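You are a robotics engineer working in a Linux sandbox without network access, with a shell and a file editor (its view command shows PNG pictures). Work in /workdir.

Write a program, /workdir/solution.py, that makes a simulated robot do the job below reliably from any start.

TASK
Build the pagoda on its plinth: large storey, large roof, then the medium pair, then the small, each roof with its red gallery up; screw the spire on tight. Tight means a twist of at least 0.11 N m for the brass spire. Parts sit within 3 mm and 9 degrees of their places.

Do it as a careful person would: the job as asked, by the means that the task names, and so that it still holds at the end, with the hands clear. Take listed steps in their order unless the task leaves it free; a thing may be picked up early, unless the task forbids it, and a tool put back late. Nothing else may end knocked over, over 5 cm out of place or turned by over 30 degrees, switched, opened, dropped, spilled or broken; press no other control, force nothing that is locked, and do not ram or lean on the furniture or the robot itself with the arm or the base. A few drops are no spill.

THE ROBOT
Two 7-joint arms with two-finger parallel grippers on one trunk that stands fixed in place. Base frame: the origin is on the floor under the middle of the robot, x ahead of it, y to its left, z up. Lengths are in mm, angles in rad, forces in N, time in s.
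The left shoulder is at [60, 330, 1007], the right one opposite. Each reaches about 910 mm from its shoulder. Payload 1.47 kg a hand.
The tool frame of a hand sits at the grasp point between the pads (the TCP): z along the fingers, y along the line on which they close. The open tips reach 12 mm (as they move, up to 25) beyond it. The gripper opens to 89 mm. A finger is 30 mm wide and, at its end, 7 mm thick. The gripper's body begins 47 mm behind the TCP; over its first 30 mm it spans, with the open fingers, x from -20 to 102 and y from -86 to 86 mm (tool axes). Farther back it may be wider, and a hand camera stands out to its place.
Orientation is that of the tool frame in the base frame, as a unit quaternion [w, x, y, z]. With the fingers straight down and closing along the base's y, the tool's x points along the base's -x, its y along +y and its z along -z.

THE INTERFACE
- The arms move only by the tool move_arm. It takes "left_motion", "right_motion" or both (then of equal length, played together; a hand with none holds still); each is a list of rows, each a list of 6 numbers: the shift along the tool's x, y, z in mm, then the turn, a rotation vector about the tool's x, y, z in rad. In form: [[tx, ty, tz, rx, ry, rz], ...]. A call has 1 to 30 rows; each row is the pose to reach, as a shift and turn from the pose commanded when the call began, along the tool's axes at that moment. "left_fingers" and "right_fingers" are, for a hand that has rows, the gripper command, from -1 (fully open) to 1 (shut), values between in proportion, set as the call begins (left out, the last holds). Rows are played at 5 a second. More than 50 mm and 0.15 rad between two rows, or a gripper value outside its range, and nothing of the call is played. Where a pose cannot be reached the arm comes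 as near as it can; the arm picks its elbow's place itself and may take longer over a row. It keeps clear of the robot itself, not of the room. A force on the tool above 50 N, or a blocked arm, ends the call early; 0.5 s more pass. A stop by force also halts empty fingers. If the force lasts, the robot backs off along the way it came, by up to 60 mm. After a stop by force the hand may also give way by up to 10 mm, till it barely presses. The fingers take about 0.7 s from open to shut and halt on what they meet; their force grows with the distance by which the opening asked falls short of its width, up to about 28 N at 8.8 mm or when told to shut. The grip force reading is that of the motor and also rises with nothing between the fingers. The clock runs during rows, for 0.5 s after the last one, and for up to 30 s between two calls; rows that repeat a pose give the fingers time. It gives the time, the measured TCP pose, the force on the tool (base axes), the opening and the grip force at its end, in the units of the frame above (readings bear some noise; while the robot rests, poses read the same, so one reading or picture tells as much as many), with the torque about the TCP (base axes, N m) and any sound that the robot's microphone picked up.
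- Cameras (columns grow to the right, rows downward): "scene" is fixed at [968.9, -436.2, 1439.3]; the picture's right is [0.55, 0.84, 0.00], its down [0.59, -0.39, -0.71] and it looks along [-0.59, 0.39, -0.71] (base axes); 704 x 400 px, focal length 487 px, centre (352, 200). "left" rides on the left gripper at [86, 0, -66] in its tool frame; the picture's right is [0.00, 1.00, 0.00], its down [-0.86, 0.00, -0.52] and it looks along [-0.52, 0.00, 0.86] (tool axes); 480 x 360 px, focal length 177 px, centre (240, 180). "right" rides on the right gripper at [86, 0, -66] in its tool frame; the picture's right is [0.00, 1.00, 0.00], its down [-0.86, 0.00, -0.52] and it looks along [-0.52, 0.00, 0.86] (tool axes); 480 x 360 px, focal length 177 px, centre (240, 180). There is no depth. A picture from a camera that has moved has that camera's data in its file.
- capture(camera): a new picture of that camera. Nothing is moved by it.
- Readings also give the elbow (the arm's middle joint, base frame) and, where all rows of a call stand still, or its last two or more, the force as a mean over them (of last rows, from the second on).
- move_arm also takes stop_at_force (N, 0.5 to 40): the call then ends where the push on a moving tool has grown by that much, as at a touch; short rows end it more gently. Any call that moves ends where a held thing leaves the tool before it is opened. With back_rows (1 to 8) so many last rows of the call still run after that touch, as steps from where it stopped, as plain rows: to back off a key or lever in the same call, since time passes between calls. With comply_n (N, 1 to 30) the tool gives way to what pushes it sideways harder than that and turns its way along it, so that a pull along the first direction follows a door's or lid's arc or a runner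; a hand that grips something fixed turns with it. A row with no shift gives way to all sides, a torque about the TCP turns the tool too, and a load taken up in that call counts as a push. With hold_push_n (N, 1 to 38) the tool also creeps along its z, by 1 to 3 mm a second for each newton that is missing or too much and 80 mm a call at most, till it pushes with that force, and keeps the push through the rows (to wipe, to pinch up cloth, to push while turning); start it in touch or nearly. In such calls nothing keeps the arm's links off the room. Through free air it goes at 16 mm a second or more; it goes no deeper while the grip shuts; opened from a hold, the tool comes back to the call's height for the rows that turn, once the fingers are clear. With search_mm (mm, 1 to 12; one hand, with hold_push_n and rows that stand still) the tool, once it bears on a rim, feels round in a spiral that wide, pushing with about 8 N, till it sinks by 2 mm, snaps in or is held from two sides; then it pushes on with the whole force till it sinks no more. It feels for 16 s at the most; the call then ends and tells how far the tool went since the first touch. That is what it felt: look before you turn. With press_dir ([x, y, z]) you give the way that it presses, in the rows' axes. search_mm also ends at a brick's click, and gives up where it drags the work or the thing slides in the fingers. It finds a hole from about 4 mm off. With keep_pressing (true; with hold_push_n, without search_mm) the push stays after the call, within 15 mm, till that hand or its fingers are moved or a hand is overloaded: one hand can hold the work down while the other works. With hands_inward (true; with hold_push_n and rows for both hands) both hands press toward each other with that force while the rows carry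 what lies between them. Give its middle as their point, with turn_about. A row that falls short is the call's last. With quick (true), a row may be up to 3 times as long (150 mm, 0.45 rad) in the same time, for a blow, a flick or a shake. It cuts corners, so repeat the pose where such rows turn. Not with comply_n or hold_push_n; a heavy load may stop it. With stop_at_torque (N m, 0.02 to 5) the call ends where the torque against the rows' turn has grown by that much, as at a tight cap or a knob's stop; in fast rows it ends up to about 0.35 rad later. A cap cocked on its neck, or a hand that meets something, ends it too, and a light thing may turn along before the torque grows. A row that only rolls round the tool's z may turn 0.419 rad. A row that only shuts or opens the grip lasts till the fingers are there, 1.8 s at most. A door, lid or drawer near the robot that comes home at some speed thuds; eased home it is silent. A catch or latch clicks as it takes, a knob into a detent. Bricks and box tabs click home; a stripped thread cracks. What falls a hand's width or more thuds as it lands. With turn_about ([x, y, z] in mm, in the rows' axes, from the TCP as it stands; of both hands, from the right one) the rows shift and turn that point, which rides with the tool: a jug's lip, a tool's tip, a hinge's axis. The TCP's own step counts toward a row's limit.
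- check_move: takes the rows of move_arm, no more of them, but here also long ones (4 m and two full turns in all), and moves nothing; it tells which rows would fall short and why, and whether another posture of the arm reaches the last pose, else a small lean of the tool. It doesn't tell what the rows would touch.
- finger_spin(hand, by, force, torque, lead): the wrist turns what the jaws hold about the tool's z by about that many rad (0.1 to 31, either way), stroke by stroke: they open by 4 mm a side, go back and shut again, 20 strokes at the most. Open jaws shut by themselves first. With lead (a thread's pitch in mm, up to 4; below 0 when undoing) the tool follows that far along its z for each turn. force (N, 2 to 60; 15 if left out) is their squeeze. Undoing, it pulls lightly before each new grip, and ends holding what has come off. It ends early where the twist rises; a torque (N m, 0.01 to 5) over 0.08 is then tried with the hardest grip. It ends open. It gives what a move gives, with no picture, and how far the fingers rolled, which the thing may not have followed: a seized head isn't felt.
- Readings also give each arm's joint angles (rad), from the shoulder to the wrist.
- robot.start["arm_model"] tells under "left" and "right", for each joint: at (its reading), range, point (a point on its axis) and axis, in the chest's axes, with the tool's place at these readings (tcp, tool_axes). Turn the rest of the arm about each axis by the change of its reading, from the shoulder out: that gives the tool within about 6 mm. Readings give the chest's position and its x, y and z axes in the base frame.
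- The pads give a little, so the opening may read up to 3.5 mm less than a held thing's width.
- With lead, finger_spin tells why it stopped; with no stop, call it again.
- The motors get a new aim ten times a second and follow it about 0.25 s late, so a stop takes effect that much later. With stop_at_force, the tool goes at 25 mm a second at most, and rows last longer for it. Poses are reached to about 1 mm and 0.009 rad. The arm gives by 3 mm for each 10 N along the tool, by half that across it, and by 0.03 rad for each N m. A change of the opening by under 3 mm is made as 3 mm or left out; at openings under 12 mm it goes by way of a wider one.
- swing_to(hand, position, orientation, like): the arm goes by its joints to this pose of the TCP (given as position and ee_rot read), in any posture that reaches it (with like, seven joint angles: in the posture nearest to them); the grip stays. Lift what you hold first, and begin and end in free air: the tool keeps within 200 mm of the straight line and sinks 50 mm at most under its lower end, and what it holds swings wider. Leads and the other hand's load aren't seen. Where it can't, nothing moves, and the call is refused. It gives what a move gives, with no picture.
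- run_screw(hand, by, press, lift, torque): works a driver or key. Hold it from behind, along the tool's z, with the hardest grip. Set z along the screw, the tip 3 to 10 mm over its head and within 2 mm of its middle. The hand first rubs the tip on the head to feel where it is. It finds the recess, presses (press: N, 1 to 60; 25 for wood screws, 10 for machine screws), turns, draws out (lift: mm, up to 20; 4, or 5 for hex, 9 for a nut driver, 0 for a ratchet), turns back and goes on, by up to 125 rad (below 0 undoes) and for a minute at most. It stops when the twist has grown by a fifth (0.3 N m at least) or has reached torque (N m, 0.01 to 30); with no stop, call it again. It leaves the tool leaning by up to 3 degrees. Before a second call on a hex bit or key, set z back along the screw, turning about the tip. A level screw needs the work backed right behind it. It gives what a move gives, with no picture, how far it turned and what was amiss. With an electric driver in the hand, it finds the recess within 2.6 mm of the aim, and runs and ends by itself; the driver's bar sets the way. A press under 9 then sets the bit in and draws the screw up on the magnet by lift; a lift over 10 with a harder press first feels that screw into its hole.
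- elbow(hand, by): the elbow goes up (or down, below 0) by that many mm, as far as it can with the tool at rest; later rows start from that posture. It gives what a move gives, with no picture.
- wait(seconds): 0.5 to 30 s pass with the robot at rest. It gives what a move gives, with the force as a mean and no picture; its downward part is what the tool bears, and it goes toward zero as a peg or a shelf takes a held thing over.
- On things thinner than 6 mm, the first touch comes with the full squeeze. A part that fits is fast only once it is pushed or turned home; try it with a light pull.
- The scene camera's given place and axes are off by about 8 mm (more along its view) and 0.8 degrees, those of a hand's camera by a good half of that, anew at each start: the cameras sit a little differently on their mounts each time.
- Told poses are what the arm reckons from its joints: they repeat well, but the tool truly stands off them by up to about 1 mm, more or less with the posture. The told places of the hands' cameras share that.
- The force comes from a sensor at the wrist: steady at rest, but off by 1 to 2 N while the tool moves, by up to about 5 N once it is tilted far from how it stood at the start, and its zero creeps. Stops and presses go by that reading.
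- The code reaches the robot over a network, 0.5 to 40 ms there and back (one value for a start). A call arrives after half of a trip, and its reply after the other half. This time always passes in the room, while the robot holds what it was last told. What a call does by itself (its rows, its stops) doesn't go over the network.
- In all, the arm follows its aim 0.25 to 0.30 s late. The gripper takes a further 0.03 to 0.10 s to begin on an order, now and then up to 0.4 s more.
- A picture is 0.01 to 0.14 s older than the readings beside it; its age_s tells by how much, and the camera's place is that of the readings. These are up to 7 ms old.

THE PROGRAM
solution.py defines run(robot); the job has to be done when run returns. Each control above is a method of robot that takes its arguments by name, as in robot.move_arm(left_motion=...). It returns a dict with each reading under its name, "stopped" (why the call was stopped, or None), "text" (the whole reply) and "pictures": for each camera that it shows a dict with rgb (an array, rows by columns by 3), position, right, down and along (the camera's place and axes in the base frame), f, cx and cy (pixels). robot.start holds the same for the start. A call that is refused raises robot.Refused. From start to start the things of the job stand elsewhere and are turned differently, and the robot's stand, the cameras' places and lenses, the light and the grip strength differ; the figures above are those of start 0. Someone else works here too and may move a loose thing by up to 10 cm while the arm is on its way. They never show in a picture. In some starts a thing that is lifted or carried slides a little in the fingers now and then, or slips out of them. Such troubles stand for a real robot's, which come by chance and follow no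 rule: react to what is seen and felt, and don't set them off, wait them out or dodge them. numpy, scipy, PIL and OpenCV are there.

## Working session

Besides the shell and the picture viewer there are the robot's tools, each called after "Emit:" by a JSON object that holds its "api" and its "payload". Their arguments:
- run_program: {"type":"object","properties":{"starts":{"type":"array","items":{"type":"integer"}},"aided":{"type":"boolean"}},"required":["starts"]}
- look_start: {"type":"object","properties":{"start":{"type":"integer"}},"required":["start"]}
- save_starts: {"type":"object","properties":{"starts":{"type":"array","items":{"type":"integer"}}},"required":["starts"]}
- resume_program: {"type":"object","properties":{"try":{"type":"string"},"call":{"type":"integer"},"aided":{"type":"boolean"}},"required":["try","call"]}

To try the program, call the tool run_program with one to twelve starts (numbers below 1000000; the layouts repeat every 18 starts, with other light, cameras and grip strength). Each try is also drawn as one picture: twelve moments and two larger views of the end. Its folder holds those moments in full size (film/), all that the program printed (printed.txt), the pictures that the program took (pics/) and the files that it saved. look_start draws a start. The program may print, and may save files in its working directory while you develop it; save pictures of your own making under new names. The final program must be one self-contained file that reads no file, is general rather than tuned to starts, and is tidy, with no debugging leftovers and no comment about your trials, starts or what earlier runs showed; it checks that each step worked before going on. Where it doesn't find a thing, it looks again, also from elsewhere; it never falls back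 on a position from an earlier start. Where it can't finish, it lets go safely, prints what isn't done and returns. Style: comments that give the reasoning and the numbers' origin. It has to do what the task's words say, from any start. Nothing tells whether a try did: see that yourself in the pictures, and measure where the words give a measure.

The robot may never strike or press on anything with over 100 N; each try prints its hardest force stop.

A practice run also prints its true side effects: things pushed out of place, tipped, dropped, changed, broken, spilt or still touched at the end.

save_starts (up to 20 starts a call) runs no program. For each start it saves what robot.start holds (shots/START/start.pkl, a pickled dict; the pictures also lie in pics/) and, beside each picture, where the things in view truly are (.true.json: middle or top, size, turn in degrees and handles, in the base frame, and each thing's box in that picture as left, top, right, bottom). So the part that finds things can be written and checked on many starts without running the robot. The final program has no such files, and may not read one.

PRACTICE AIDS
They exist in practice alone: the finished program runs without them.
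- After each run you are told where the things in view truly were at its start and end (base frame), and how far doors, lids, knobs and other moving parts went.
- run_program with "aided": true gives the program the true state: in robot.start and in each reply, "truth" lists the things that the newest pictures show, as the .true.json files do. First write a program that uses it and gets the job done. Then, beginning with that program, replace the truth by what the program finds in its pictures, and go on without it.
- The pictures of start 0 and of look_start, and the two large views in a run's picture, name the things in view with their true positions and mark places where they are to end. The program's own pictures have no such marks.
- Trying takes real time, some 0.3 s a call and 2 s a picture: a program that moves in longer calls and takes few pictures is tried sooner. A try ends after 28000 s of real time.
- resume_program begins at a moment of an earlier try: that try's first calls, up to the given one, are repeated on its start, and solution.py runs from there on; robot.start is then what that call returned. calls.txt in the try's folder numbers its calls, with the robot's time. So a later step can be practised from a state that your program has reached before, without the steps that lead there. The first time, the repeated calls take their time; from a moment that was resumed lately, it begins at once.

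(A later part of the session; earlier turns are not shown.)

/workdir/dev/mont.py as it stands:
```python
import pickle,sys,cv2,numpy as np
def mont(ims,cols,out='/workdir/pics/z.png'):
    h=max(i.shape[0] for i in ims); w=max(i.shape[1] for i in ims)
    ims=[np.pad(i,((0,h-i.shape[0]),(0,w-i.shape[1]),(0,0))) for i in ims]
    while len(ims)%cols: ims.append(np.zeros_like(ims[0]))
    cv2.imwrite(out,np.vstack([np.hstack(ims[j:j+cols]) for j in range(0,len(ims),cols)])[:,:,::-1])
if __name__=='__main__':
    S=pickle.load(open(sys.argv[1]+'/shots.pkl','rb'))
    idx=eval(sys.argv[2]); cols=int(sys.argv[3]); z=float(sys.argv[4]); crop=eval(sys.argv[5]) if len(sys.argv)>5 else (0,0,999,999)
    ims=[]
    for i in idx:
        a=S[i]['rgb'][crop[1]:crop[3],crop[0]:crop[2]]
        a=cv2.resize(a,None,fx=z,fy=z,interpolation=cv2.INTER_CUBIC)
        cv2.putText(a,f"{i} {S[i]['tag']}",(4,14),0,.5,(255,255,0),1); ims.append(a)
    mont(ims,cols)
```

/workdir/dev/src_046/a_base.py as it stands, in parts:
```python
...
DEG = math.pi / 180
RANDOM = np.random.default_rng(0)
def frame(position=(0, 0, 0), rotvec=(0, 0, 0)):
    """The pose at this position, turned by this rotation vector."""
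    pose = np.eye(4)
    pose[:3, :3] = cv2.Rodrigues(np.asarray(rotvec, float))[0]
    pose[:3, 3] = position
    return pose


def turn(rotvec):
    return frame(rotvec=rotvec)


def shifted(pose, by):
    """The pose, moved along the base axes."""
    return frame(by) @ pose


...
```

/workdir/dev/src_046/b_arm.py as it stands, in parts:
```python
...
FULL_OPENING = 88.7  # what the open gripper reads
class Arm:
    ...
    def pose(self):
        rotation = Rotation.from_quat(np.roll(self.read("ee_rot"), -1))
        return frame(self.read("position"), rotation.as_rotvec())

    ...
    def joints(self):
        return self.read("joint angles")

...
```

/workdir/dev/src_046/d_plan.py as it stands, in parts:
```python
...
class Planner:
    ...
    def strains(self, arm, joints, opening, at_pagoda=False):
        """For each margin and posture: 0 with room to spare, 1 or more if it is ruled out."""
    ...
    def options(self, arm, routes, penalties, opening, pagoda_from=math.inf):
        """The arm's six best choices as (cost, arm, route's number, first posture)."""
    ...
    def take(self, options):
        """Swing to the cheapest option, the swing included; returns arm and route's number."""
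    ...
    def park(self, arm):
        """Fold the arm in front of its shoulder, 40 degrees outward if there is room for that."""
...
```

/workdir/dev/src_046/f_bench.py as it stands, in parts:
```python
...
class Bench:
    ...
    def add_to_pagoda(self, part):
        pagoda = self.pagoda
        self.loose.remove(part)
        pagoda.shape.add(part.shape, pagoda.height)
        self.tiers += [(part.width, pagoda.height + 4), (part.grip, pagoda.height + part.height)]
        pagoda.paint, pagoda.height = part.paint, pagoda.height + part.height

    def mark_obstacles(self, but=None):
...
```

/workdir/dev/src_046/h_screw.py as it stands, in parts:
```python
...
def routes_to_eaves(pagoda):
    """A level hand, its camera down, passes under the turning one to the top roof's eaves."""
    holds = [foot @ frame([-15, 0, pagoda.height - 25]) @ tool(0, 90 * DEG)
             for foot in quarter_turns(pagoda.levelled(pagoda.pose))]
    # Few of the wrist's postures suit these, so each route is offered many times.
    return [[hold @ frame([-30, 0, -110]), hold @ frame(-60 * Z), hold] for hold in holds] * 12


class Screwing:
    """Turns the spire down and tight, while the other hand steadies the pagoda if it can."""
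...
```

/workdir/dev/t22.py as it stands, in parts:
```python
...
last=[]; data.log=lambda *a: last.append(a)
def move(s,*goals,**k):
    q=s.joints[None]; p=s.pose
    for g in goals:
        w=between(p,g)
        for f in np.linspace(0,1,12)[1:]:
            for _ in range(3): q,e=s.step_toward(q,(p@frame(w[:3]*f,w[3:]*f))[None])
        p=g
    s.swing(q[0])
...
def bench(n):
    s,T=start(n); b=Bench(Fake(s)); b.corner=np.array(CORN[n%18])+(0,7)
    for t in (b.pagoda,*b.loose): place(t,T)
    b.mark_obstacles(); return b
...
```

Emit:
{"api": "run_program", "payload": {"starts": [126,127,128,129,130,131,132,133,134,135,136,137]}}

```text
start 126: the program ran to its end; ended at 603 s after 332 calls; force stops 0; side effects: none; picture: runs/046_start126/film.png
truly, at the start (base frame, mm): pagoda plinth middle [603.0, -128.0, 853.0], turned -83.0 degrees; large pagoda storey middle [603.0, -324.0, 776.0], turned -166.0 degrees; large pagoda roof middle [611.0, 12.0, 772.0], turned -87.0 degrees; medium pagoda storey middle [481.0, 41.0, 774.0], turned -8.0 degrees; medium pagoda roof middle [620.0, -235.0, 772.0], turned -90.0 degrees; small pagoda storey middle [498.0, -287.0, 772.0], turned 117.0 degrees; small pagoda roof middle [495.0, -86.0, 772.0], turned -96.0 degrees; brass spire middle [603.0, 120.0, 769.0], turned -79.0 degrees; new paperback middle [758.0, -8.0, 782.0], turned -97.0 degrees; recipe card middle [745.0, 160.0, 761.0], turned -86.0 degrees; paperback book middle [755.0, -10.0, 768.0], turned -84.0 degrees
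truly, at the end (base frame, mm): pagoda plinth middle [603.0, -129.0, 853.0], turned -84.0 degrees; large pagoda roof middle [604.0, -129.0, 825.0], turned -84.0 degrees; medium pagoda roof middle [603.0, -128.0, 876.0], turned -84.0 degrees; small pagoda storey middle [603.0, -128.0, 900.0], turned 6.0 degrees; small pagoda roof middle [603.0, -128.0, 924.0], turned -83.0 degrees; brass spire middle [603.0, -129.0, 971.0], turned 108.0 degrees; fabric mist bottle middle [660.0, -604.0, 1191.0], turned -100.0 degrees
truly, parts that move: right bench drawer slides from 0 (shut) to 320 (open) mm: 0 at the start, 0 to 0 on the way, 0 at the end; disc player play key slides from 0 (shut) to 2 (open) mm: -0 at the start, -0 to -0 on the way, -0 at the end; disc player skip key slides from 0 (shut) to 2 (open) mm: -0 at the start, -0 to -0 on the way, -0 at the end; disc player open catch slides from 0 (shut) to 6 (open) mm: -0 at the start, -0 to -0 on the way, -0 at the end; eject key slides from 0 (shut) to 8 (open) mm: -0 at the start, -0 to -0 on the way, -0 at the end; radio rewind key slides from 0 (shut) to 2 (open) mm: -0 at the start, -0 to -0 on the way, -0 at the end; radio play key slides from 0 (shut) to 2 (open) mm: -0 at the start, -0 to -0 on the way, -0 at the end; radio power key slides from 0 (shut) to 2 (open) mm: -0 at the start, -0 to -0 on the way, -0 at the end
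The spire has taken a twist of 0.34 N m.
The pagoda is built and its spire is tight.

start 127: the program ran to its end; ended at 791 s after 423 calls; force stops 0; side effects: none; picture: runs/046_start127/film.png
truly, at the start (base frame, mm): pagoda plinth middle [682.0, -41.0, 853.0], turned -89.0 degrees; large pagoda storey middle [566.0, -204.0, 776.0], turned -93.0 degrees; large pagoda roof middle [671.0, 123.0, 772.0], turned -109.0 degrees; medium pagoda storey middle [654.0, 226.0, 774.0], turned 91.0 degrees; medium pagoda roof middle [668.0, -186.0, 772.0], turned -96.0 degrees; small pagoda storey middle [551.0, -277.0, 772.0], turned 83.0 degrees; small pagoda roof middle [560.0, -53.0, 772.0], turned -118.0 degrees; brass spire middle [551.0, 53.0, 769.0], turned 117.0 degrees; recipe card middle [795.0, 210.0, 761.0], turned -86.0 degrees; new paperback middle [808.0, 42.0, 782.0], turned -97.0 degrees; paperback book middle [805.0, 40.0, 768.0], turned -84.0 degrees
truly, at the end (base frame, mm): pagoda plinth middle [684.0, -41.0, 853.0], turned -91.0 degrees; large pagoda roof middle [684.0, -42.0, 825.0], turned -92.0 degrees; medium pagoda roof middle [684.0, -41.0, 876.0], turned -91.0 degrees; small pagoda storey middle [684.0, -42.0, 900.0], turned 179.0 degrees; small pagoda roof middle [684.0, -41.0, 924.0], turned -90.0 degrees; brass spire middle [684.0, -41.0, 971.0], turned 165.0 degrees
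truly, parts that move: right bench drawer slides from 0 (shut) to 320 (open) mm: 0 at the start, 0 to 0 on the way, 0 at the end; disc player play key slides from 0 (shut) to 2 (open) mm: -0 at the start, -0 to -0 on the way, -0 at the end; radio rewind key slides from 0 (shut) to 2 (open) mm: -0 at the start, -0 to -0 on the way, -0 at the end; eject key slides from 0 (shut) to 8 (open) mm: -0 at the start, -0 to -0 on the way, -0 at the end; disc player skip key slides from 0 (shut) to 2 (open) mm: -0 at the start, -0 to -0 on the way, -0 at the end; disc player open catch slides from 0 (shut) to 6 (open) mm: -0 at the start, -0 to -0 on the way, -0 at the end; radio play key slides from 0 (shut) to 2 (open) mm: -0 at the start, -0 to -0 on the way, -0 at the end; radio tuning dial turns from 0 (shut) to 280 (open) degrees: 0 at the start, 0 to 0 on the way, 0 at the end
The spire has taken a twist of 0.35 N m.
The pagoda is built and its spire is tight.

start 128: the program ran to its end; ended at 588 s after 324 calls; force stops 0; side effects: none; picture: runs/046_start128/film.png
truly, at the start (base frame, mm): pagoda plinth middle [607.0, -115.0, 853.0], turned -172.0 degrees; large pagoda storey middle [585.0, -329.0, 776.0], turned 70.0 degrees; large pagoda roof middle [608.0, 164.0, 772.0], turned -57.0 degrees; medium pagoda storey middle [651.0, 0.0, 774.0], turned 102.0 degrees; medium pagoda roof middle [636.0, -225.0, 772.0], turned -92.0 degrees; small pagoda storey middle [539.0, -248.0, 772.0], turned 5.0 degrees; small pagoda roof middle [495.0, -159.0, 772.0], turned -87.0 degrees; brass spire middle [491.0, 138.0, 769.0], turned 53.0 degrees
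truly, at the end (base frame, mm): pagoda plinth middle [609.0, -116.0, 853.0], turned -174.0 degrees; large pagoda storey middle [609.0, -115.0, 798.0], turned -174.0 degrees; large pagoda roof middle [609.0, -116.0, 825.0], turned -84.0 degrees; medium pagoda storey middle [609.0, -116.0, 851.0], turned 96.0 degrees; medium pagoda roof middle [609.0, -116.0, 876.0], turned -174.0 degrees; small pagoda storey middle [608.0, -116.0, 900.0], turned -83.0 degrees; small pagoda roof middle [609.0, -116.0, 924.0], turned -82.0 degrees; brass spire middle [609.0, -116.0, 971.0], turned -162.0 degrees; fabric mist bottle middle [660.0, -604.0, 1191.0], turned -100.0 degrees
truly, parts that move: right bench drawer slides from 0 (shut) to 320 (open) mm: 0 at the start, 0 to 0 on the way, 0 at the end; disc player play key slides from 0 (shut) to 2 (open) mm: -0 at the start, -0 to -0 on the way, -0 at the end; disc player skip key slides from 0 (shut) to 2 (open) mm: -0 at the start, -0 to -0 on the way, -0 at the end; radio volume dial turns from 0 (shut) to 270 (open) degrees: 0 at the start, 0 to 0 on the way, 0 at the end; radio rewind key slides from 0 (shut) to 2 (open) mm: -0 at the start, -0 to -0 on the way, -0 at the end; eject key slides from 0 (shut) to 8 (open) mm: -0 at the start, -0 to -0 on the way, -0 at the end; radio play key slides from 0 (shut) to 2 (open) mm: -0 at the start, -0 to -0 on the way, -0 at the end; radio tuning dial turns from 0 (shut) to 280 (open) degrees: 0 at the start, 0 to 0 on the way, 0 at the end
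The spire has taken a twist of 0.27 N m.
The pagoda is built and its spire is tight.

start 129: the program ran to its end; ended at 620 s after 340 calls; force stops 0; side effects: none; picture: runs/046_start129/film.png
truly, at the start (base frame, mm): pagoda plinth middle [582.0, -11.0, 853.0], turned -95.0 degrees; large pagoda storey middle [460.0, -108.0, 776.0], turned -98.0 degrees; large pagoda roof middle [543.0, 121.0, 772.0], turned 21.0 degrees; medium pagoda storey middle [486.0, 229.0, 774.0], turned -91.0 degrees; medium pagoda roof middle [562.0, -178.0, 772.0], turned 103.0 degrees; small pagoda storey middle [437.0, -197.0, 772.0], turned -30.0 degrees; small pagoda roof middle [471.0, -6.0, 772.0], turned -92.0 degrees; brass spire middle [558.0, 237.0, 769.0], turned -148.0 degrees; new paperback middle [708.0, 92.0, 782.0], turned -97.0 degrees; recipe card middle [695.0, 260.0, 761.0], turned -86.0 degrees; paperback book middle [705.0, 90.0, 768.0], turned -84.0 degrees
truly, at the end (base frame, mm): pagoda plinth middle [582.0, -12.0, 853.0], turned -96.0 degrees; large pagoda storey middle [583.0, -12.0, 798.0], turned -96.0 degrees; large pagoda roof middle [582.0, -12.0, 825.0], turned -6.0 degrees; medium pagoda storey middle [582.0, -12.0, 851.0], turned -96.0 degrees; medium pagoda roof middle [582.0, -12.0, 876.0], turned 174.0 degrees; small pagoda storey middle [582.0, -12.0, 900.0], turned 174.0 degrees; small pagoda roof middle [583.0, -12.0, 924.0], turned -94.0 degrees; brass spire middle [582.0, -12.0, 971.0], turned -98.0 degrees
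truly, parts that move: right bench drawer slides from 0 (shut) to 320 (open) mm: 0 at the start, 0 to 0 on the way, 0 at the end; disc player play key slides from 0 (shut) to 2 (open) mm: -0 at the start, -0 to -0 on the way, -0 at the end; disc player skip key slides from 0 (shut) to 2 (open) mm: -0 at the start, -0 to -0 on the way, -0 at the end; disc player open catch slides from 0 (shut) to 6 (open) mm: -0 at the start, -0 to -0 on the way, -0 at the end; eject key slides from 0 (shut) to 8 (open) mm: -0 at the start, -0 to -0 on the way, -0 at the end; left bench drawer slides from 0 (shut) to 320 (open) mm: 0 at the start, 0 to 0 on the way, 0 at the end; radio volume dial turns from 0 (shut) to 270 (open) degrees: 0 at the start, 0 to 0 on the way, 0 at the end; radio rewind key slides from 0 (shut) to 2 (open) mm: -0 at the start, -0 to -0 on the way, -0 at the end
The spire has taken a twist of 0.32 N m.
The pagoda is built and its spire is tight.

start 130: the program ran to its end; ended at 658 s after 356 calls; force stops 0; side effects: none; picture: runs/046_start130/film.png
truly, at the start (base frame, mm): pagoda plinth middle [660.0, 0.0, 853.0], turned -87.0 degrees; large pagoda storey middle [669.0, -211.0, 776.0], turned 4.0 degrees; large pagoda roof middle [650.0, 125.0, 772.0], turned -101.0 degrees; medium pagoda storey middle [624.0, 255.0, 774.0], turned -12.0 degrees; medium pagoda roof middle [668.0, -114.0, 772.0], turned 75.0 degrees; small pagoda storey middle [522.0, -156.0, 772.0], turned 96.0 degrees; small pagoda roof middle [533.0, 53.0, 772.0], turned 5.0 degrees; brass spire middle [559.0, 165.0, 769.0], turned -78.0 degrees; fabric mist bottle middle [710.0, -504.0, 1191.0], turned -100.0 degrees
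truly, at the end (base frame, mm): pagoda plinth middle [661.0, -1.0, 853.0], turned -89.0 degrees; large pagoda roof middle [661.0, -1.0, 825.0], turned -89.0 degrees; medium pagoda storey middle [661.0, -1.0, 851.0], turned 1.0 degrees; medium pagoda roof middle [661.0, -1.0, 876.0], turned 91.0 degrees; small pagoda storey middle [661.0, -1.0, 900.0], turned 1.0 degrees; small pagoda roof middle [661.0, -1.0, 924.0], turned 3.0 degrees; brass spire middle [661.0, -1.0, 971.0], turned 157.0 degrees
truly, parts that move: disc player play key slides from 0 (shut) to 2 (open) mm: -0 at the start, -0 to -0 on the way, -0 at the end; disc player skip key slides from 0 (shut) to 2 (open) mm: -0 at the start, -0 to -0 on the way, -0 at the end; right bench drawer slides from 0 (shut) to 320 (open) mm: 0 at the start, 0 to 0 on the way, 0 at the end; disc player open catch slides from 0 (shut) to 6 (open) mm: -0 at the start, -0 to -0 on the way, -0 at the end; eject key slides from 0 (shut) to 8 (open) mm: -0 at the start, -0 to -0 on the way, -0 at the end; radio rewind key slides from 0 (shut) to 2 (open) mm: -0 at the start, -0 to -0 on the way, -0 at the end; radio volume dial turns from 0 (shut) to 270 (open) degrees: 0 at the start, 0 to 0 on the way, 0 at the end; radio play key slides from 0 (shut) to 2 (open) mm: -0 at the start, -0 to -0 on the way, -0 at the end
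The spire has taken a twist of 0.32 N m.
The pagoda is built and its spire is tight.

start 131: the program ran to its end; ended at 729 s after 379 calls; force stops 0; side effects: none; picture: runs/046_start131/film.png
truly, at the start (base frame, mm): pagoda plinth middle [578.0, 150.0, 853.0], turned 2.0 degrees; large pagoda storey middle [556.0, 42.0, 776.0], turned -41.0 degrees; large pagoda roof middle [453.0, 185.0, 772.0], turned -169.0 degrees; medium pagoda storey middle [592.0, 275.0, 774.0], turned -158.0 degrees; medium pagoda roof middle [576.0, -76.0, 772.0], turned -179.0 degrees; small pagoda storey middle [462.0, 87.0, 772.0], turned -2.0 degrees; small pagoda roof middle [544.0, 374.0, 772.0], turned 174.0 degrees; brass spire middle [390.0, 310.0, 769.0], turned -155.0 degrees; cassette middle [695.0, 20.0, 764.0], turned -100.0 degrees; cassette middle [690.0, -110.0, 764.0], turned -82.0 degrees; radio volume dial middle [758.0, -335.0, 1027.0], turned to 0.0 degrees (shut 0.0, open 270.0); radio rewind key middle [748.0, -342.0, 970.0], slid to -0.0 (shut 0.0, open 2.0); eject key middle [722.0, -334.0, 905.0], slid to -0.0 (shut 0.0, open 8.0)
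truly, at the end (base frame, mm): pagoda plinth middle [579.0, 149.0, 853.0], turned 0.0 degrees; large pagoda storey middle [579.0, 149.0, 798.0], turned 0.0 degrees; large pagoda roof middle [578.0, 149.0, 825.0], turned 180.0 degrees; medium pagoda storey middle [579.0, 149.0, 851.0], turned 180.0 degrees; medium pagoda roof middle [579.0, 149.0, 876.0], turned -178.0 degrees; small pagoda storey middle [579.0, 149.0, 900.0], turned 91.0 degrees; small pagoda roof middle [578.0, 149.0, 924.0], turned -175.0 degrees; brass spire middle [579.0, 149.0, 971.0], turned -171.0 degrees
truly, parts that move: radio volume dial turns from 0 (shut) to 270 (open) degrees: 0 at the start, 0 to 0 on the way, 0 at the end; radio rewind key slides from 0 (shut) to 2 (open) mm: -0 at the start, -0 to -0 on the way, -0 at the end; eject key slides from 0 (shut) to 8 (open) mm: -0 at the start, -0 to -0 on the way, -0 at the end; disc player play key slides from 0 (shut) to 2 (open) mm: -0 at the start, -0 to -0 on the way, -0 at the end; disc player skip key slides from 0 (shut) to 2 (open) mm: -0 at the start, -0 to -0 on the way, -0 at the end; disc player open catch slides from 0 (shut) to 6 (open) mm: -0 at the start, -0 to -0 on the way, -0 at the end; right bench drawer slides from 0 (shut) to 320 (open) mm: 0 at the start, 0 to 0 on the way, 0 at the end; disc player lid turns from 0 (shut) to 100 (open) degrees: 0.1 at the start, 0.1 to 0.1 on the way, 0.1 at the end
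The spire has taken a twist of 0.31 N m.
The pagoda is built and its spire is tight.

start 132: the program ran to its end; ended at 676 s after 370 calls; force stops 0; side effects: none; picture: runs/046_start132/film.png
truly, at the start (base frame, mm): pagoda plinth middle [470.0, -55.0, 853.0], turned -90.0 degrees; large pagoda storey middle [428.0, -153.0, 776.0], turned 1.0 degrees; large pagoda roof middle [467.0, 96.0, 772.0], turned -106.0 degrees; medium pagoda storey middle [350.0, 144.0, 774.0], turned -72.0 degrees; medium pagoda roof middle [481.0, -259.0, 772.0], turned -61.0 degrees; small pagoda storey middle [340.0, 50.0, 772.0], turned -86.0 degrees; small pagoda roof middle [343.0, -83.0, 772.0], turned 7.0 degrees; brass spire middle [290.0, 179.0, 768.0], turned -106.0 degrees; new paperback middle [608.0, 42.0, 782.0], turned -97.0 degrees; paperback book middle [605.0, 40.0, 768.0], turned -84.0 degrees; recipe card middle [595.0, 210.0, 761.0], turned -86.0 degrees; cassette middle [590.0, -260.0, 764.0], turned -82.0 degrees; cassette middle [595.0, -130.0, 764.0], turned -100.0 degrees; recipe card middle [695.0, 225.0, 761.0], turned -93.0 degrees; rubber stamp middle [750.0, 110.0, 799.0], turned -90.0 degrees; right bench drawer middle [489.0, 35.0, 645.0], slid to 0.0 (shut 0.0, open 320.0)
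truly, at the end (base frame, mm): pagoda plinth middle [469.0, -56.0, 853.0], turned -90.0 degrees; large pagoda storey middle [469.0, -56.0, 798.0], turned -90.0 degrees; large pagoda roof middle [469.0, -56.0, 825.0], turned -90.0 degrees; medium pagoda storey middle [469.0, -56.0, 851.0], turned -178.0 degrees; medium pagoda roof middle [469.0, -56.0, 876.0], turned 0.0 degrees; small pagoda storey middle [469.0, -56.0, 900.0], turned -89.0 degrees; small pagoda roof middle [470.0, -56.0, 924.0], turned 0.0 degrees; cassette middle [590.0, -260.0, 764.0], turned -82.0 degrees; eject key middle [621.0, -484.0, 905.0], slid to -0.0 (shut 0.0, open 8.0); cassette middle [595.0, -130.0, 764.0], turned -100.0 degrees
truly, parts that move: right bench drawer slides from 0 (shut) to 320 (open) mm: 0 at the start, 0 to 0 on the way, 0 at the end; disc player play key slides from 0 (shut) to 2 (open) mm: -0 at the start, -0 to -0 on the way, -0 at the end; disc player skip key slides from 0 (shut) to 2 (open) mm: -0 at the start, -0 to -0 on the way, -0 at the end; disc player open catch slides from 0 (shut) to 6 (open) mm: -0 at the start, -0 to -0 on the way, -0 at the end; eject key slides from 0 (shut) to 8 (open) mm: -0 at the start, -0 to -0 on the way, -0 at the end; disc player lid turns from 0 (shut) to 100 (open) degrees: 0.1 at the start, 0.1 to 0.1 on the way, 0.1 at the end; radio play key slides from 0 (shut) to 2 (open) mm: -0 at the start, -0 to -0 on the way, -0 at the end; radio tuning dial turns from 0 (shut) to 280 (open) degrees: 0 at the start, 0 to 0 on the way, 0 at the end
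The spire has taken a twist of 0.35 N m.
The pagoda is built and its spire is tight.

start 133: the program ran to its end; ended at 572 s after 324 calls; force stops 0; side effects: none; picture: runs/046_start133/film.png
truly, at the start (base frame, mm): pagoda plinth middle [574.0, -100.0, 853.0], turned -72.0 degrees; large pagoda storey middle [439.0, -145.0, 776.0], turned 83.0 degrees; large pagoda roof middle [539.0, 225.0, 772.0], turned 29.0 degrees; medium pagoda storey middle [597.0, 108.0, 774.0], turned 59.0 degrees; medium pagoda roof middle [571.0, -272.0, 772.0], turned 17.0 degrees; small pagoda storey middle [461.0, -224.0, 772.0], turned 129.0 degrees; small pagoda roof middle [450.0, 0.0, 772.0], turned -85.0 degrees; brass spire middle [525.0, 72.0, 769.0], turned 174.0 degrees; cassette middle [695.0, -130.0, 764.0], turned -100.0 degrees; cassette middle [690.0, -260.0, 764.0], turned -82.0 degrees; new paperback middle [708.0, 42.0, 782.0], turned -97.0 degrees; eject key middle [721.0, -484.0, 905.0], slid to -0.0 (shut 0.0, open 8.0); paperback book middle [705.0, 40.0, 768.0], turned -84.0 degrees; fabric mist bottle middle [610.0, -554.0, 1191.0], turned -100.0 degrees; cassette middle [780.0, -255.0, 764.0], turned -95.0 degrees; radio volume dial middle [758.0, -485.0, 1027.0], turned to 0.0 degrees (shut 0.0, open 270.0)
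truly, at the end (base frame, mm): pagoda plinth middle [574.0, -101.0, 853.0], turned -73.0 degrees; large pagoda storey middle [574.0, -101.0, 798.0], turned 107.0 degrees; large pagoda roof middle [574.0, -101.0, 825.0], turned -73.0 degrees; medium pagoda storey middle [574.0, -101.0, 851.0], turned 17.0 degrees; medium pagoda roof middle [574.0, -101.0, 876.0], turned 17.0 degrees; small pagoda storey middle [574.0, -101.0, 900.0], turned 107.0 degrees; small pagoda roof middle [575.0, -101.0, 924.0], turned -72.0 degrees; brass spire middle [574.0, -101.0, 971.0], turned -162.0 degrees; fabric mist bottle middle [610.0, -554.0, 1191.0], turned -100.0 degrees
truly, parts that move: eject key slides from 0 (shut) to 8 (open) mm: -0 at the start, -0 to -0 on the way, -0 at the end; radio volume dial turns from 0 (shut) to 270 (open) degrees: 0 at the start, 0 to 0 on the way, 0 at the end; disc player play key slides from 0 (shut) to 2 (open) mm: -0 at the start, -0 to -0 on the way, -0 at the end; disc player skip key slides from 0 (shut) to 2 (open) mm: -0 at the start, -0 to -0 on the way, -0 at the end; right bench drawer slides from 0 (shut) to 320 (open) mm: 0 at the start, 0 to 0 on the way, 0 at the end; disc player open catch slides from 0 (shut) to 6 (open) mm: -0 at the start, -0 to -0 on the way, -0 at the end; radio rewind key slides from 0 (shut) to 2 (open) mm: -0 at the start, -0 to -0 on the way, -0 at the end; radio play key slides from 0 (shut) to 2 (open) mm: -0 at the start, -0 to -0 on the way, -0 at the end
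The spire has taken a twist of 0.27 N m.
The pagoda is built and its spire is tight.

start 134: the program ran to its end; ended at 608 s after 334 calls; force stops 0; side effects: none; picture: runs/046_start134/film.png
truly, at the start (base frame, mm): pagoda plinth middle [567.0, -14.0, 853.0], turned -68.0 degrees; large pagoda storey middle [445.0, -134.0, 776.0], turned 82.0 degrees; large pagoda roof middle [556.0, 218.0, 772.0], turned 172.0 degrees; medium pagoda storey middle [442.0, 206.0, 774.0], turned 17.0 degrees; medium pagoda roof middle [580.0, -173.0, 772.0], turned -97.0 degrees; small pagoda storey middle [466.0, -210.0, 772.0], turned 149.0 degrees; small pagoda roof middle [437.0, -1.0, 772.0], turned -92.0 degrees; brass spire middle [459.0, 89.0, 769.0], turned -92.0 degrees; cassette middle [690.0, -210.0, 764.0], turned -82.0 degrees; cassette middle [695.0, -80.0, 764.0], turned -100.0 degrees; recipe card middle [695.0, 260.0, 761.0], turned -86.0 degrees; new paperback middle [708.0, 92.0, 782.0], turned -97.0 degrees; paperback book middle [705.0, 90.0, 768.0], turned -84.0 degrees; radio volume dial middle [758.0, -435.0, 1027.0], turned to 0.0 degrees (shut 0.0, open 270.0); eject key middle [721.0, -434.0, 905.0], slid to -0.0 (shut 0.0, open 8.0); radio rewind key middle [748.0, -442.0, 970.0], slid to -0.0 (shut 0.0, open 2.0)
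truly, at the end (base frame, mm): pagoda plinth middle [567.0, -14.0, 853.0], turned -69.0 degrees; large pagoda storey middle [567.0, -15.0, 798.0], turned -159.0 degrees; large pagoda roof middle [567.0, -15.0, 825.0], turned -159.0 degrees; medium pagoda storey middle [567.0, -15.0, 851.0], turned 21.0 degrees; medium pagoda roof middle [567.0, -15.0, 876.0], turned -159.0 degrees; small pagoda roof middle [567.0, -14.0, 924.0], turned -69.0 degrees; brass spire middle [567.0, -14.0, 971.0], turned -134.0 degrees
truly, parts that move: radio volume dial turns from 0 (shut) to 270 (open) degrees: 0 at the start, 0 to 0 on the way, 0 at the end; eject key slides from 0 (shut) to 8 (open) mm: -0 at the start, -0 to -0 on the way, -0 at the end; radio rewind key slides from 0 (shut) to 2 (open) mm: -0 at the start, -0 to -0 on the way, -0 at the end; disc player play key slides from 0 (shut) to 2 (open) mm: -0 at the start, -0 to -0 on the way, -0 at the end; disc player skip key slides from 0 (shut) to 2 (open) mm: -0 at the start, -0 to -0 on the way, -0 at the end; disc player open catch slides from 0 (shut) to 6 (open) mm: -0 at the start, -0 to -0 on the way, -0 at the end; right bench drawer slides from 0 (shut) to 320 (open) mm: 0 at the start, 0 to 0 on the way, 0 at the end; radio play key slides from 0 (shut) to 2 (open) mm: -0 at the start, -0 to -0 on the way, -0 at the end
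The spire has taken a twist of 0.32 N m.
The pagoda is built and its spire is tight.

start 135: the program ran to its end; ended at 797 s after 456 calls; force stops 0; side effects: none; picture: runs/046_start135/film.png
truly, at the start (base frame, mm): pagoda plinth middle [662.0, -100.0, 853.0], turned -118.0 degrees; large pagoda storey middle [552.0, -163.0, 776.0], turned -90.0 degrees; large pagoda roof middle [647.0, 50.0, 772.0], turned -72.0 degrees; medium pagoda storey middle [543.0, 76.0, 774.0], turned 148.0 degrees; medium pagoda roof middle [686.0, -222.0, 772.0], turned 4.0 degrees; small pagoda storey middle [571.0, -275.0, 772.0], turned -42.0 degrees; small pagoda roof middle [543.0, -83.0, 772.0], turned -165.0 degrees; brass spire middle [541.0, 202.0, 769.0], turned -40.0 degrees; cassette middle [790.0, -260.0, 764.0], turned -82.0 degrees; fabric mist bottle middle [710.0, -554.0, 1191.0], turned -100.0 degrees; eject key middle [821.0, -484.0, 905.0], slid to -0.0 (shut 0.0, open 8.0); cassette middle [795.0, -130.0, 764.0], turned -100.0 degrees; radio rewind key middle [848.0, -492.0, 970.0], slid to -0.0 (shut 0.0, open 2.0); radio volume dial middle [858.0, -485.0, 1027.0], turned to 0.0 degrees (shut 0.0, open 270.0)
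truly, at the end (base frame, mm): pagoda plinth middle [661.0, -98.0, 853.0], turned -123.0 degrees; large pagoda storey middle [661.0, -97.0, 798.0], turned -34.0 degrees; large pagoda roof middle [661.0, -97.0, 825.0], turned -122.0 degrees; medium pagoda storey middle [661.0, -98.0, 851.0], turned 56.0 degrees; medium pagoda roof middle [661.0, -98.0, 876.0], turned 57.0 degrees; small pagoda storey middle [661.0, -98.0, 900.0], turned 147.0 degrees; small pagoda roof middle [661.0, -98.0, 924.0], turned -123.0 degrees; brass spire middle [661.0, -98.0, 971.0], turned 98.0 degrees
truly, parts that move: eject key slides from 0 (shut) to 8 (open) mm: -0 at the start, -0 to -0 on the way, -0 at the end; radio rewind key slides from 0 (shut) to 2 (open) mm: -0 at the start, -0 to -0 on the way, -0 at the end; radio volume dial turns from 0 (shut) to 270 (open) degrees: 0 at the start, 0 to 0 on the way, 0 at the end; right bench drawer slides from 0 (shut) to 320 (open) mm: 0 at the start, 0 to 0 on the way, 0 at the end; disc player skip key slides from 0 (shut) to 2 (open) mm: -0 at the start, -0 to -0 on the way, -0 at the end; disc player play key slides from 0 (shut) to 2 (open) mm: -0 at the start, -0 to -0 on the way, -0 at the end; disc player open catch slides from 0 (shut) to 6 (open) mm: -0 at the start, -0 to -0 on the way, -0 at the end; radio play key slides from 0 (shut) to 2 (open) mm: -0 at the start, -0 to -0 on the way, -0 at the end
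The spire has taken a twist of 0.17 N m.
The pagoda is built and its spire is tight.

start 136: the program ran to its end; ended at 675 s after 365 calls; force stops 0; side effects: none; picture: runs/046_start136/film.png
truly, at the start (base frame, mm): pagoda plinth middle [510.0, -49.0, 853.0], turned -82.0 degrees; large pagoda storey middle [370.0, -120.0, 776.0], turned -95.0 degrees; large pagoda roof middle [512.0, 73.0, 772.0], turned -94.0 degrees; medium pagoda storey middle [400.0, 118.0, 774.0], turned -58.0 degrees; medium pagoda roof middle [414.0, -227.0, 772.0], turned -179.0 degrees; small pagoda storey middle [544.0, -248.0, 772.0], turned 57.0 degrees; small pagoda roof middle [396.0, -22.0, 772.0], turned 108.0 degrees; brass spire middle [507.0, 175.0, 769.0], turned 112.0 degrees; new paperback middle [658.0, 42.0, 782.0], turned -97.0 degrees; recipe card middle [645.0, 210.0, 761.0], turned -86.0 degrees; paperback book middle [655.0, 40.0, 768.0], turned -84.0 degrees; cassette middle [640.0, -260.0, 764.0], turned -82.0 degrees; cassette middle [645.0, -130.0, 764.0], turned -100.0 degrees; radio volume dial middle [708.0, -485.0, 1027.0], turned to 0.0 degrees (shut 0.0, open 270.0); eject key middle [671.0, -484.0, 905.0], slid to -0.0 (shut 0.0, open 8.0); radio rewind key middle [698.0, -492.0, 970.0], slid to -0.0 (shut 0.0, open 2.0)
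truly, at the end (base frame, mm): pagoda plinth middle [511.0, -48.0, 853.0], turned -83.0 degrees; large pagoda storey middle [511.0, -47.0, 798.0], turned 7.0 degrees; large pagoda roof middle [511.0, -47.0, 825.0], turned -82.0 degrees; medium pagoda storey middle [511.0, -47.0, 851.0], turned -83.0 degrees; medium pagoda roof middle [511.0, -47.0, 876.0], turned 7.0 degrees; small pagoda storey middle [511.0, -47.0, 900.0], turned 7.0 degrees; small pagoda roof middle [511.0, -47.0, 924.0], turned -171.0 degrees; brass spire middle [511.0, -48.0, 971.0], turned 131.0 degrees; fabric mist bottle middle [560.0, -554.0, 1191.0], turned -100.0 degrees; boxed cassette middle [626.0, -602.0, 1179.0], turned 180.0 degrees; boxed cassette middle [645.0, -601.0, 1179.0], turned 180.0 degrees; boxed cassette middle [663.0, -599.0, 1179.0], turned 180.0 degrees
truly, parts that move: radio volume dial turns from 0 (shut) to 270 (open) degrees: 0 at the start, 0 to 0 on the way, 0 at the end; eject key slides from 0 (shut) to 8 (open) mm: -0 at the start, -0 to -0 on the way, -0 at the end; radio rewind key slides from 0 (shut) to 2 (open) mm: -0 at the start, -0 to -0 on the way, -0 at the end; right bench drawer slides from 0 (shut) to 320 (open) mm: 0 at the start, 0 to 0 on the way, 0 at the end; disc player play key slides from 0 (shut) to 2 (open) mm: -0 at the start, -0 to -0 on the way, -0 at the end; disc player skip key slides from 0 (shut) to 2 (open) mm: -0 at the start, -0 to -0 on the way, -0 at the end; disc player open catch slides from 0 (shut) to 6 (open) mm: -0 at the start, -0 to -0 on the way, -0 at the end; radio play key slides from 0 (shut) to 2 (open) mm: -0 at the start, -0 to -0 on the way, -0 at the end
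The spire has taken a twist of 0.29 N m.
The pagoda is built and its spire is tight.

start 137: the program ran to its end; ended at 684 s after 353 calls; force stops 0; side effects: none; picture: runs/046_start137/film.png
truly, at the start (base frame, mm): pagoda plinth middle [640.0, 62.0, 853.0], turned 84.0 degrees; large pagoda storey middle [567.0, -54.0, 776.0], turned -7.0 degrees; large pagoda roof middle [608.0, 185.0, 772.0], turned 100.0 degrees; medium pagoda storey middle [538.0, 296.0, 774.0], turned -6.0 degrees; medium pagoda roof middle [659.0, -61.0, 772.0], turned -102.0 degrees; small pagoda storey middle [533.0, -143.0, 772.0], turned -154.0 degrees; small pagoda roof middle [529.0, 47.0, 772.0], turned -30.0 degrees; brass spire middle [504.0, 210.0, 769.0], turned 174.0 degrees
truly, at the end (base frame, mm): pagoda plinth middle [640.0, 63.0, 853.0], turned 84.0 degrees; large pagoda roof middle [640.0, 62.0, 825.0], turned 83.0 degrees; medium pagoda roof middle [641.0, 63.0, 876.0], turned -95.0 degrees; small pagoda roof middle [641.0, 63.0, 924.0], turned -96.0 degrees; brass spire middle [640.0, 63.0, 971.0], turned 168.0 degrees
truly, parts that move: right bench drawer slides from 0 (shut) to 320 (open) mm: 0 at the start, 0 to 0 on the way, 0 at the end; disc player open catch slides from 0 (shut) to 6 (open) mm: -0 at the start, -0 to -0 on the way, -0 at the end; eject key slides from 0 (shut) to 8 (open) mm: -0 at the start, -0 to -0 on the way, -0 at the end; radio rewind key slides from 0 (shut) to 2 (open) mm: -0 at the start, -0 to -0 on the way, -0 at the end; disc player play key slides from 0 (shut) to 2 (open) mm: -0 at the start, -0 to -0 on the way, -0 at the end; disc player skip key slides from 0 (shut) to 2 (open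) mm: -0 at the start, -0 to -0 on the way, -0 at the end; radio volume dial turns from 0 (shut) to 270 (open) degrees: 0 at the start, 0 to 0 on the way, 0 at the end; disc player lid turns from 0 (shut) to 100 (open) degrees: 0.1 at the start, 0.1 to 0.1 on the way, 0.1 at the end
The spire has taken a twist of 0.40 N m.
The pagoda is built and its spire is tight.
```

```bash
cd /workdir; cp solution.py dev/solution_046.py; ls runs/046_start135 runs/046_start135/film; for n in 127 135 131; do awk '{printf "%s ", ($4=="move_arm"?"m":$4=="capture"?"C":$4=="swing_to"?"s":$4=="wait"?"w":$4); if ($1%50==0) printf "[%d]\n",$1}' runs/046_start$n/calls.txt; echo; echo; done
```

```text
runs/046_start135:
calls.txt
film
film.png
pics
printed.txt
solution.py

runs/046_start135/film:
00_0s.png
01_28s.png
02_84s.png
03_116s.png
04_169s.png
05_242s.png
06_341s.png
07_443s.png
08_512s.png
09_582s.png
10_720s.png
11_797s.png
C C C s s s s s s m C m C m C C s s s s s s m C m C m C C s s s m C m C m m m m m C m C m m m m m m [50]
m m C C s s m C m C m m s s m C m C m C C s s m C m C m m m m m C m C m m m m m m m m m m m C C s s [100]
s s s s m C m C m m m m m C m C m m m m m m m m m C C s s s s s m C m C m m m m m C m C m m m m m m [150]
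m C C s s s s s s m C m C m m m m m m m s s s m C m C m C C s s s s s s m C m C m m m m m C m C m m [200]
m m m m m C C s s s m C m C m m m m m C m C m m m m m m C C s s m C m C m m m m m m m s s s s s s m [250]
C m C m C C s s s s s s s s m C m C m m m m m C m C m m m m m m m C C s s s s s s s s m C C m s s s [300]
s m m m w m m m m m w m m m m w m m m m w m m m w m m m m w m m m w m m m m w m m m w m m m m w m m [350]
m m w m m m m w m m m w m m m m w m m m m m m m m m m w m m m m w m m m m w m m m w m m m m w m m m [400]
w m m m m w m m m m m m m s s s s m C C s s s 

C C C m s s s s s s m C m C m C C s s s s s s m C m C m C C s s m C m C m m m m m C m C m m m m m m [50]
m m C C s m C m C m m m m m C m C m m m m m m m m C m C m m m m m m m m m C C s m C m C m m m m m m [100]
m s s m C m C m C C s s s s s s s s m C m C m m m m m C m C m m m m m m m m m m m C C s s s s s s m [150]
C m C m m m m m C m C m m m m m m m C C s s s s m C m C m m m m m m C m C m m m m m m m C C s s s m [200]
C m C m m m m m C m C m m m m m m m m C C s s s s s s m C m C m m m m m m C m C m m m m m C C s s s [250]
s s s s s m C C m m s m m s m C m C m C C s s s s s s s s s s m C C m m s m m s s s s m C m C m C C [300]
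s s s s s s s s m C C m w m m m m m m m m C w m m m m m m m m m m m w m m m m m m m m C w m m m m m [350]
m w m m m m C w m m m m m m w m m m m m m m m m m C w m m m m m w m m m m C w m m m m w m m m m C w [400]
m m m m w m m m m C w m m m m m m m w m m m m C w m m m m w m m m m C w m m m m m m m m C m m m s s [450]
m C C s s s 

C C C s s s s s s s m C m C m C C s s s s s s s m C m C m C C s s s m C m C m m m m m m m s s s m C [50]
m C m C C s s m C m C m m m m m C m C m m m m m m m m C C s m C m C m m m m m C m C m m m m m m m C [100]
C s s s s s s m C m C m m m m m C m C m m m m m m m C C s s s m C m C m m m m m C m C m m m m m m m [150]
m m C C s m C m C m m m m m C m C m m m m m m m C C s s m C m C m m m m m C m C m m m m m m m m C C [200]
s s s s s m C m C m m m m m m m s s m C m C m C C s s m C m C m m m m m m C m C m m m m m C C s s s [250]
s s s s m C C m s s s s m m m w m m m m m m w m m m w m m m m w m m m w m m m m m w m m m w m m m m [300]
w m m m w m m m m w m m m w m m m m m w m m m w m m m m w m m m w m m m m w m m m w m m m m w m m m [350]
w m m m m w m m m m w m m m m m m m s s s s s m C C s s s 
```

View /workdir/runs/046_start132/film.png

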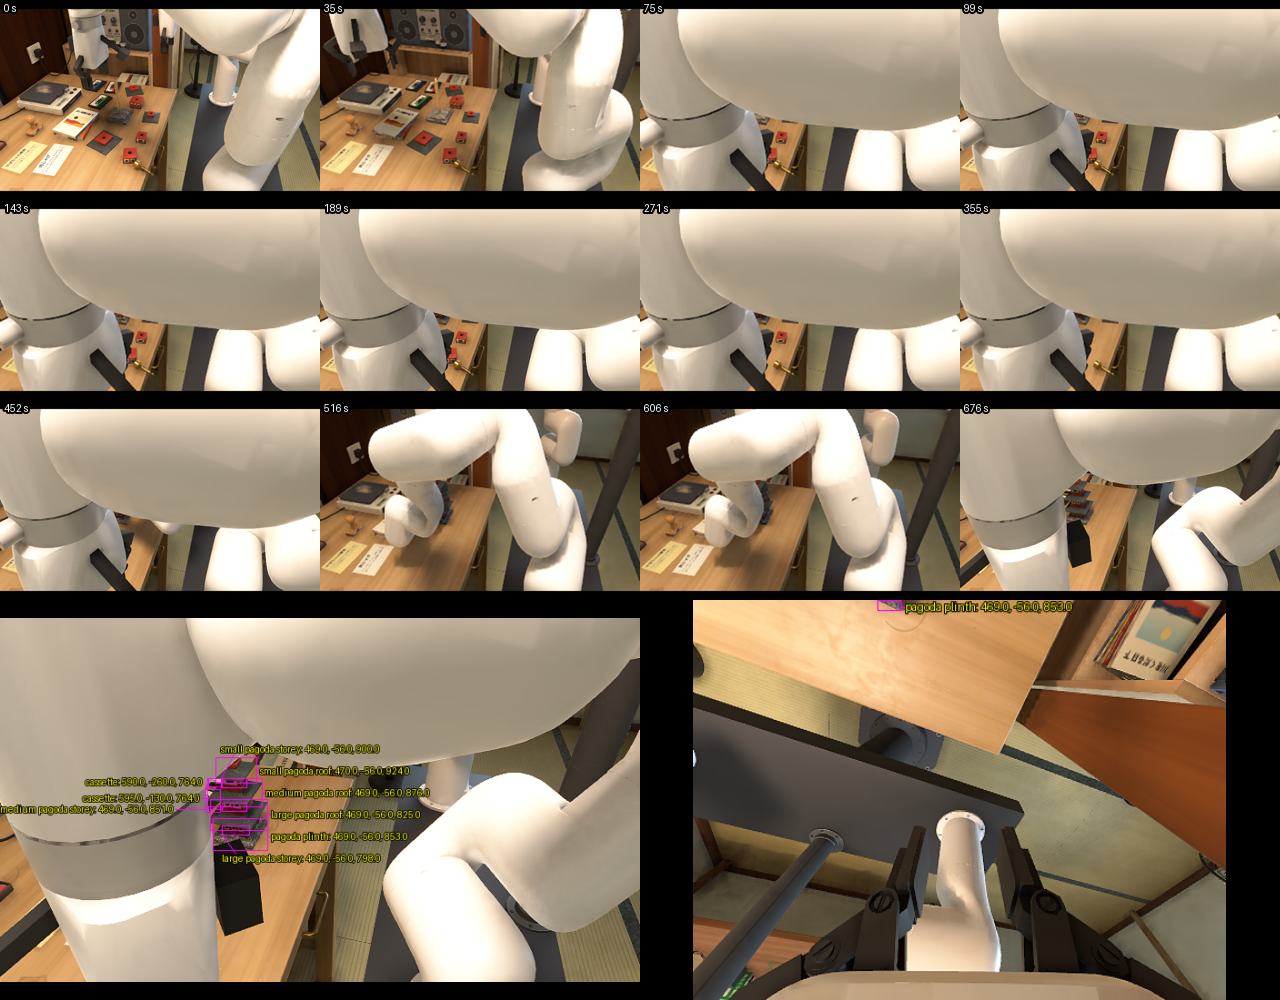

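View /workdir/runs/046_start135/film.png

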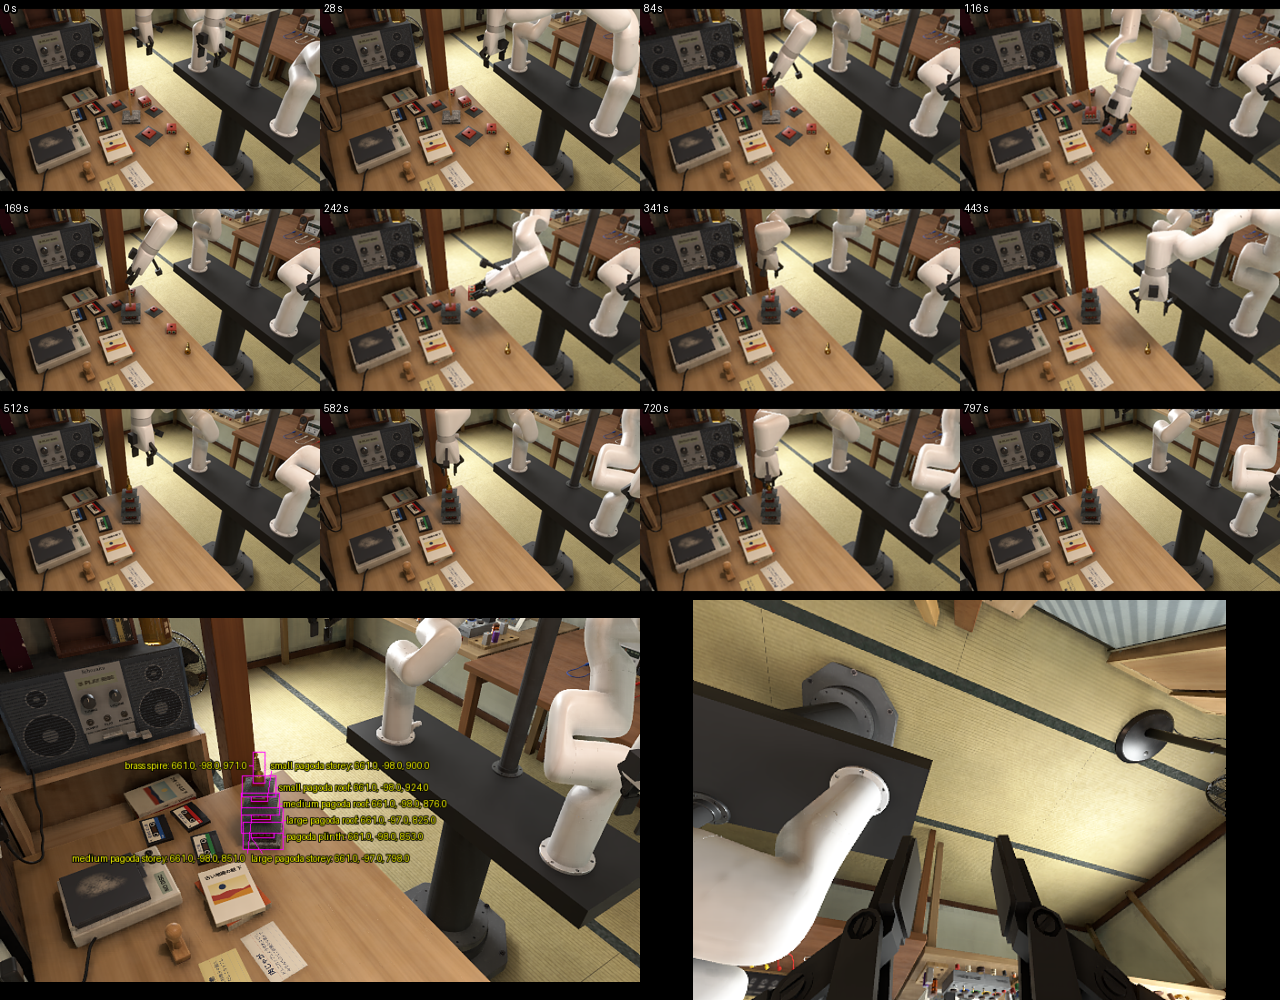

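```bash
cd /workdir && ls runs/046_start132/pics | tail -4; cat > dev/t25.py <<'E'
"""helper's way for the screwing, per layout, several seeds"""
import sys; sys.path.insert(0,'/workdir/dev')
import data; from data import *
from t22 import *
def built(n,jit=0):
    b=bench(n); pl=b.planner
    if jit: b.pagoda.pose=shifted(b.pagoda.pose,np.r_[RANDOM.normal(0,jit,2),0])@turn(RANDOM.normal(0,jit)*DEG*Z)
    for p in list(b.loose)[:-1]: b.add_to_pagoda(p)
    p=b.spire; p.pose=b.pagoda.pose@frame(180*Z); p.on_post=True; p.standoff=4; b.mark_obstacles()
    for a in b.arms[::-1]: pl.park(a)
    return b,pl
if __name__=='__main__':
  for n in eval(sys.argv[1]):
    out=[]; t0=time.time()
    for rep in range(int(sys.argv[2])):
        b,pl=built(n,2)
        try:
            e=Screwing(b); s='%s%.1f'%(e.arm.side[0],last[-1][3]); e.arm.move(*e.route[:3]); R=routes_to_eaves(b.pagoda); o=pl.options(e.helper,R,0,FULL_OPENING,1); s+=' n%d'%len(o)
            pl.take(o); s+=' H%.1f+%.1f'%(last[-1][3],last[-1][5])
            if len(sys.argv)>3: e.helper.move(*R[last[-1][2]]); print(e.helper.joints,pl.strains(e.helper,e.helper.joints[None],88,True).T)
        except NoWay: s+=' NONE'
        out.append(s)
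    print('%2d'%n,' | '.join(out),'%.0fs'%(time.time()-t0),flush=True)
E
(OMP_NUM_THREADS=1 timeout 570 python3 dev/t25.py "range(18)" 2 > /tmp/a.txt 2>&1 &  OMP_NUM_THREADS=1 timeout 570 python3 dev/t25.py "[9]" 8 v; wait; cat /tmp/a.txt)
```

```text
406_right.json
406_right.png
407_scene.json
407_scene.png
[ 0.95  0.65 -0.3   1.87 -2.83  0.9  -0.01] [[0.   0.   0.   0.   0.   0.   0.01 0.48 0.   0.   0.   0.   0.   0.   0.  ]]
[ 1.28  0.78 -0.69  1.85 -2.86  0.84  0.29] [[0.   0.   0.   0.   0.   0.   0.01 0.58 0.   0.   0.   0.   0.   0.   0.  ]]
[ 1.03  0.67 -0.39  1.86 -2.8   0.89  0.03] [[0.   0.   0.   0.   0.   0.   0.   0.34 0.   0.   0.   0.   0.   0.   0.  ]]
[ 1.22  0.74 -0.61  1.85 -2.84  0.85  0.21] [[0.   0.   0.   0.   0.   0.   0.01 0.48 0.   0.   0.   0.   0.   0.   0.  ]]
[ 1.02  0.67 -0.38  1.87 -2.8   0.89  0.02] [[0.   0.   0.   0.   0.   0.   0.   0.36 0.   0.   0.   0.   0.   0.   0.  ]]
 9 r1.3 n6 H1.2+0.3 | r4.1 n2 H1.8+0.2 | r8.7 n0 NONE | r8.7 n0 NONE | r8.7 n0 NONE | r2.2 n6 H0.7+0.2 | r2.5 n6 H1.2+0.3 | r1.8 n6 H0.8+0.3 40s
 0 r0.9 n6 H0.2+0.2 | r0.9 n6 H0.2+0.3 10s
 1 r4.0 n6 H0.5+0.5 | r4.0 n6 H0.5+0.5 NONE 10s
 2 r0.9 n6 H0.3+0.0 | r0.9 n6 H0.2+0.0 10s
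 3 r0.9 n6 H0.2+0.0 | l0.9 n6 H1.6+0.9 12s
 4 l2.5 n6 H1.6+0.3 | r4.0 n6 H0.3+0.2 10s
 5 l0.9 n6 H1.6+1.2 | l0.9 n6 H0.3+3.4 13s
 6 r0.9 n6 H0.3+0.0 | r0.9 n6 H0.3+0.0 12s
 7 r1.0 n6 H0.4+0.0 | r1.0 n6 H0.4+0.0 11s
 8 r0.9 n6 H0.3+0.3 | r0.9 n6 H0.3+0.4 10s
 9 r1.4 n3 H1.3+0.3 | r1.4 n6 H0.8+0.3 9s
10 r1.0 n6 H0.3+0.3 | r0.9 n6 H0.3+0.2 14s
11 l0.9 n6 H1.6+0.4 | l0.9 n6 H0.4+0.5 10s
12 l0.9 n6 H1.6+0.8 | l0.9 n6 H0.3+2.3 14s
13 l2.0 n6 H1.6+0.3 | l2.0 n6 H1.6+0.4 11s
14 l0.9 n6 H1.6+0.4 | l0.9 n6 H0.4+1.4 12s
15 l0.9 n6 H1.6+1.1 | l0.9 n6 H1.6+2.0 12s
16 l0.9 n6 H1.6+2.4 | r1.5 n6 H0.4+0.0 10s
17 l0.9 n6 H2.4+1.9 | r0.9 n6 H0.3+0.3 9s
```

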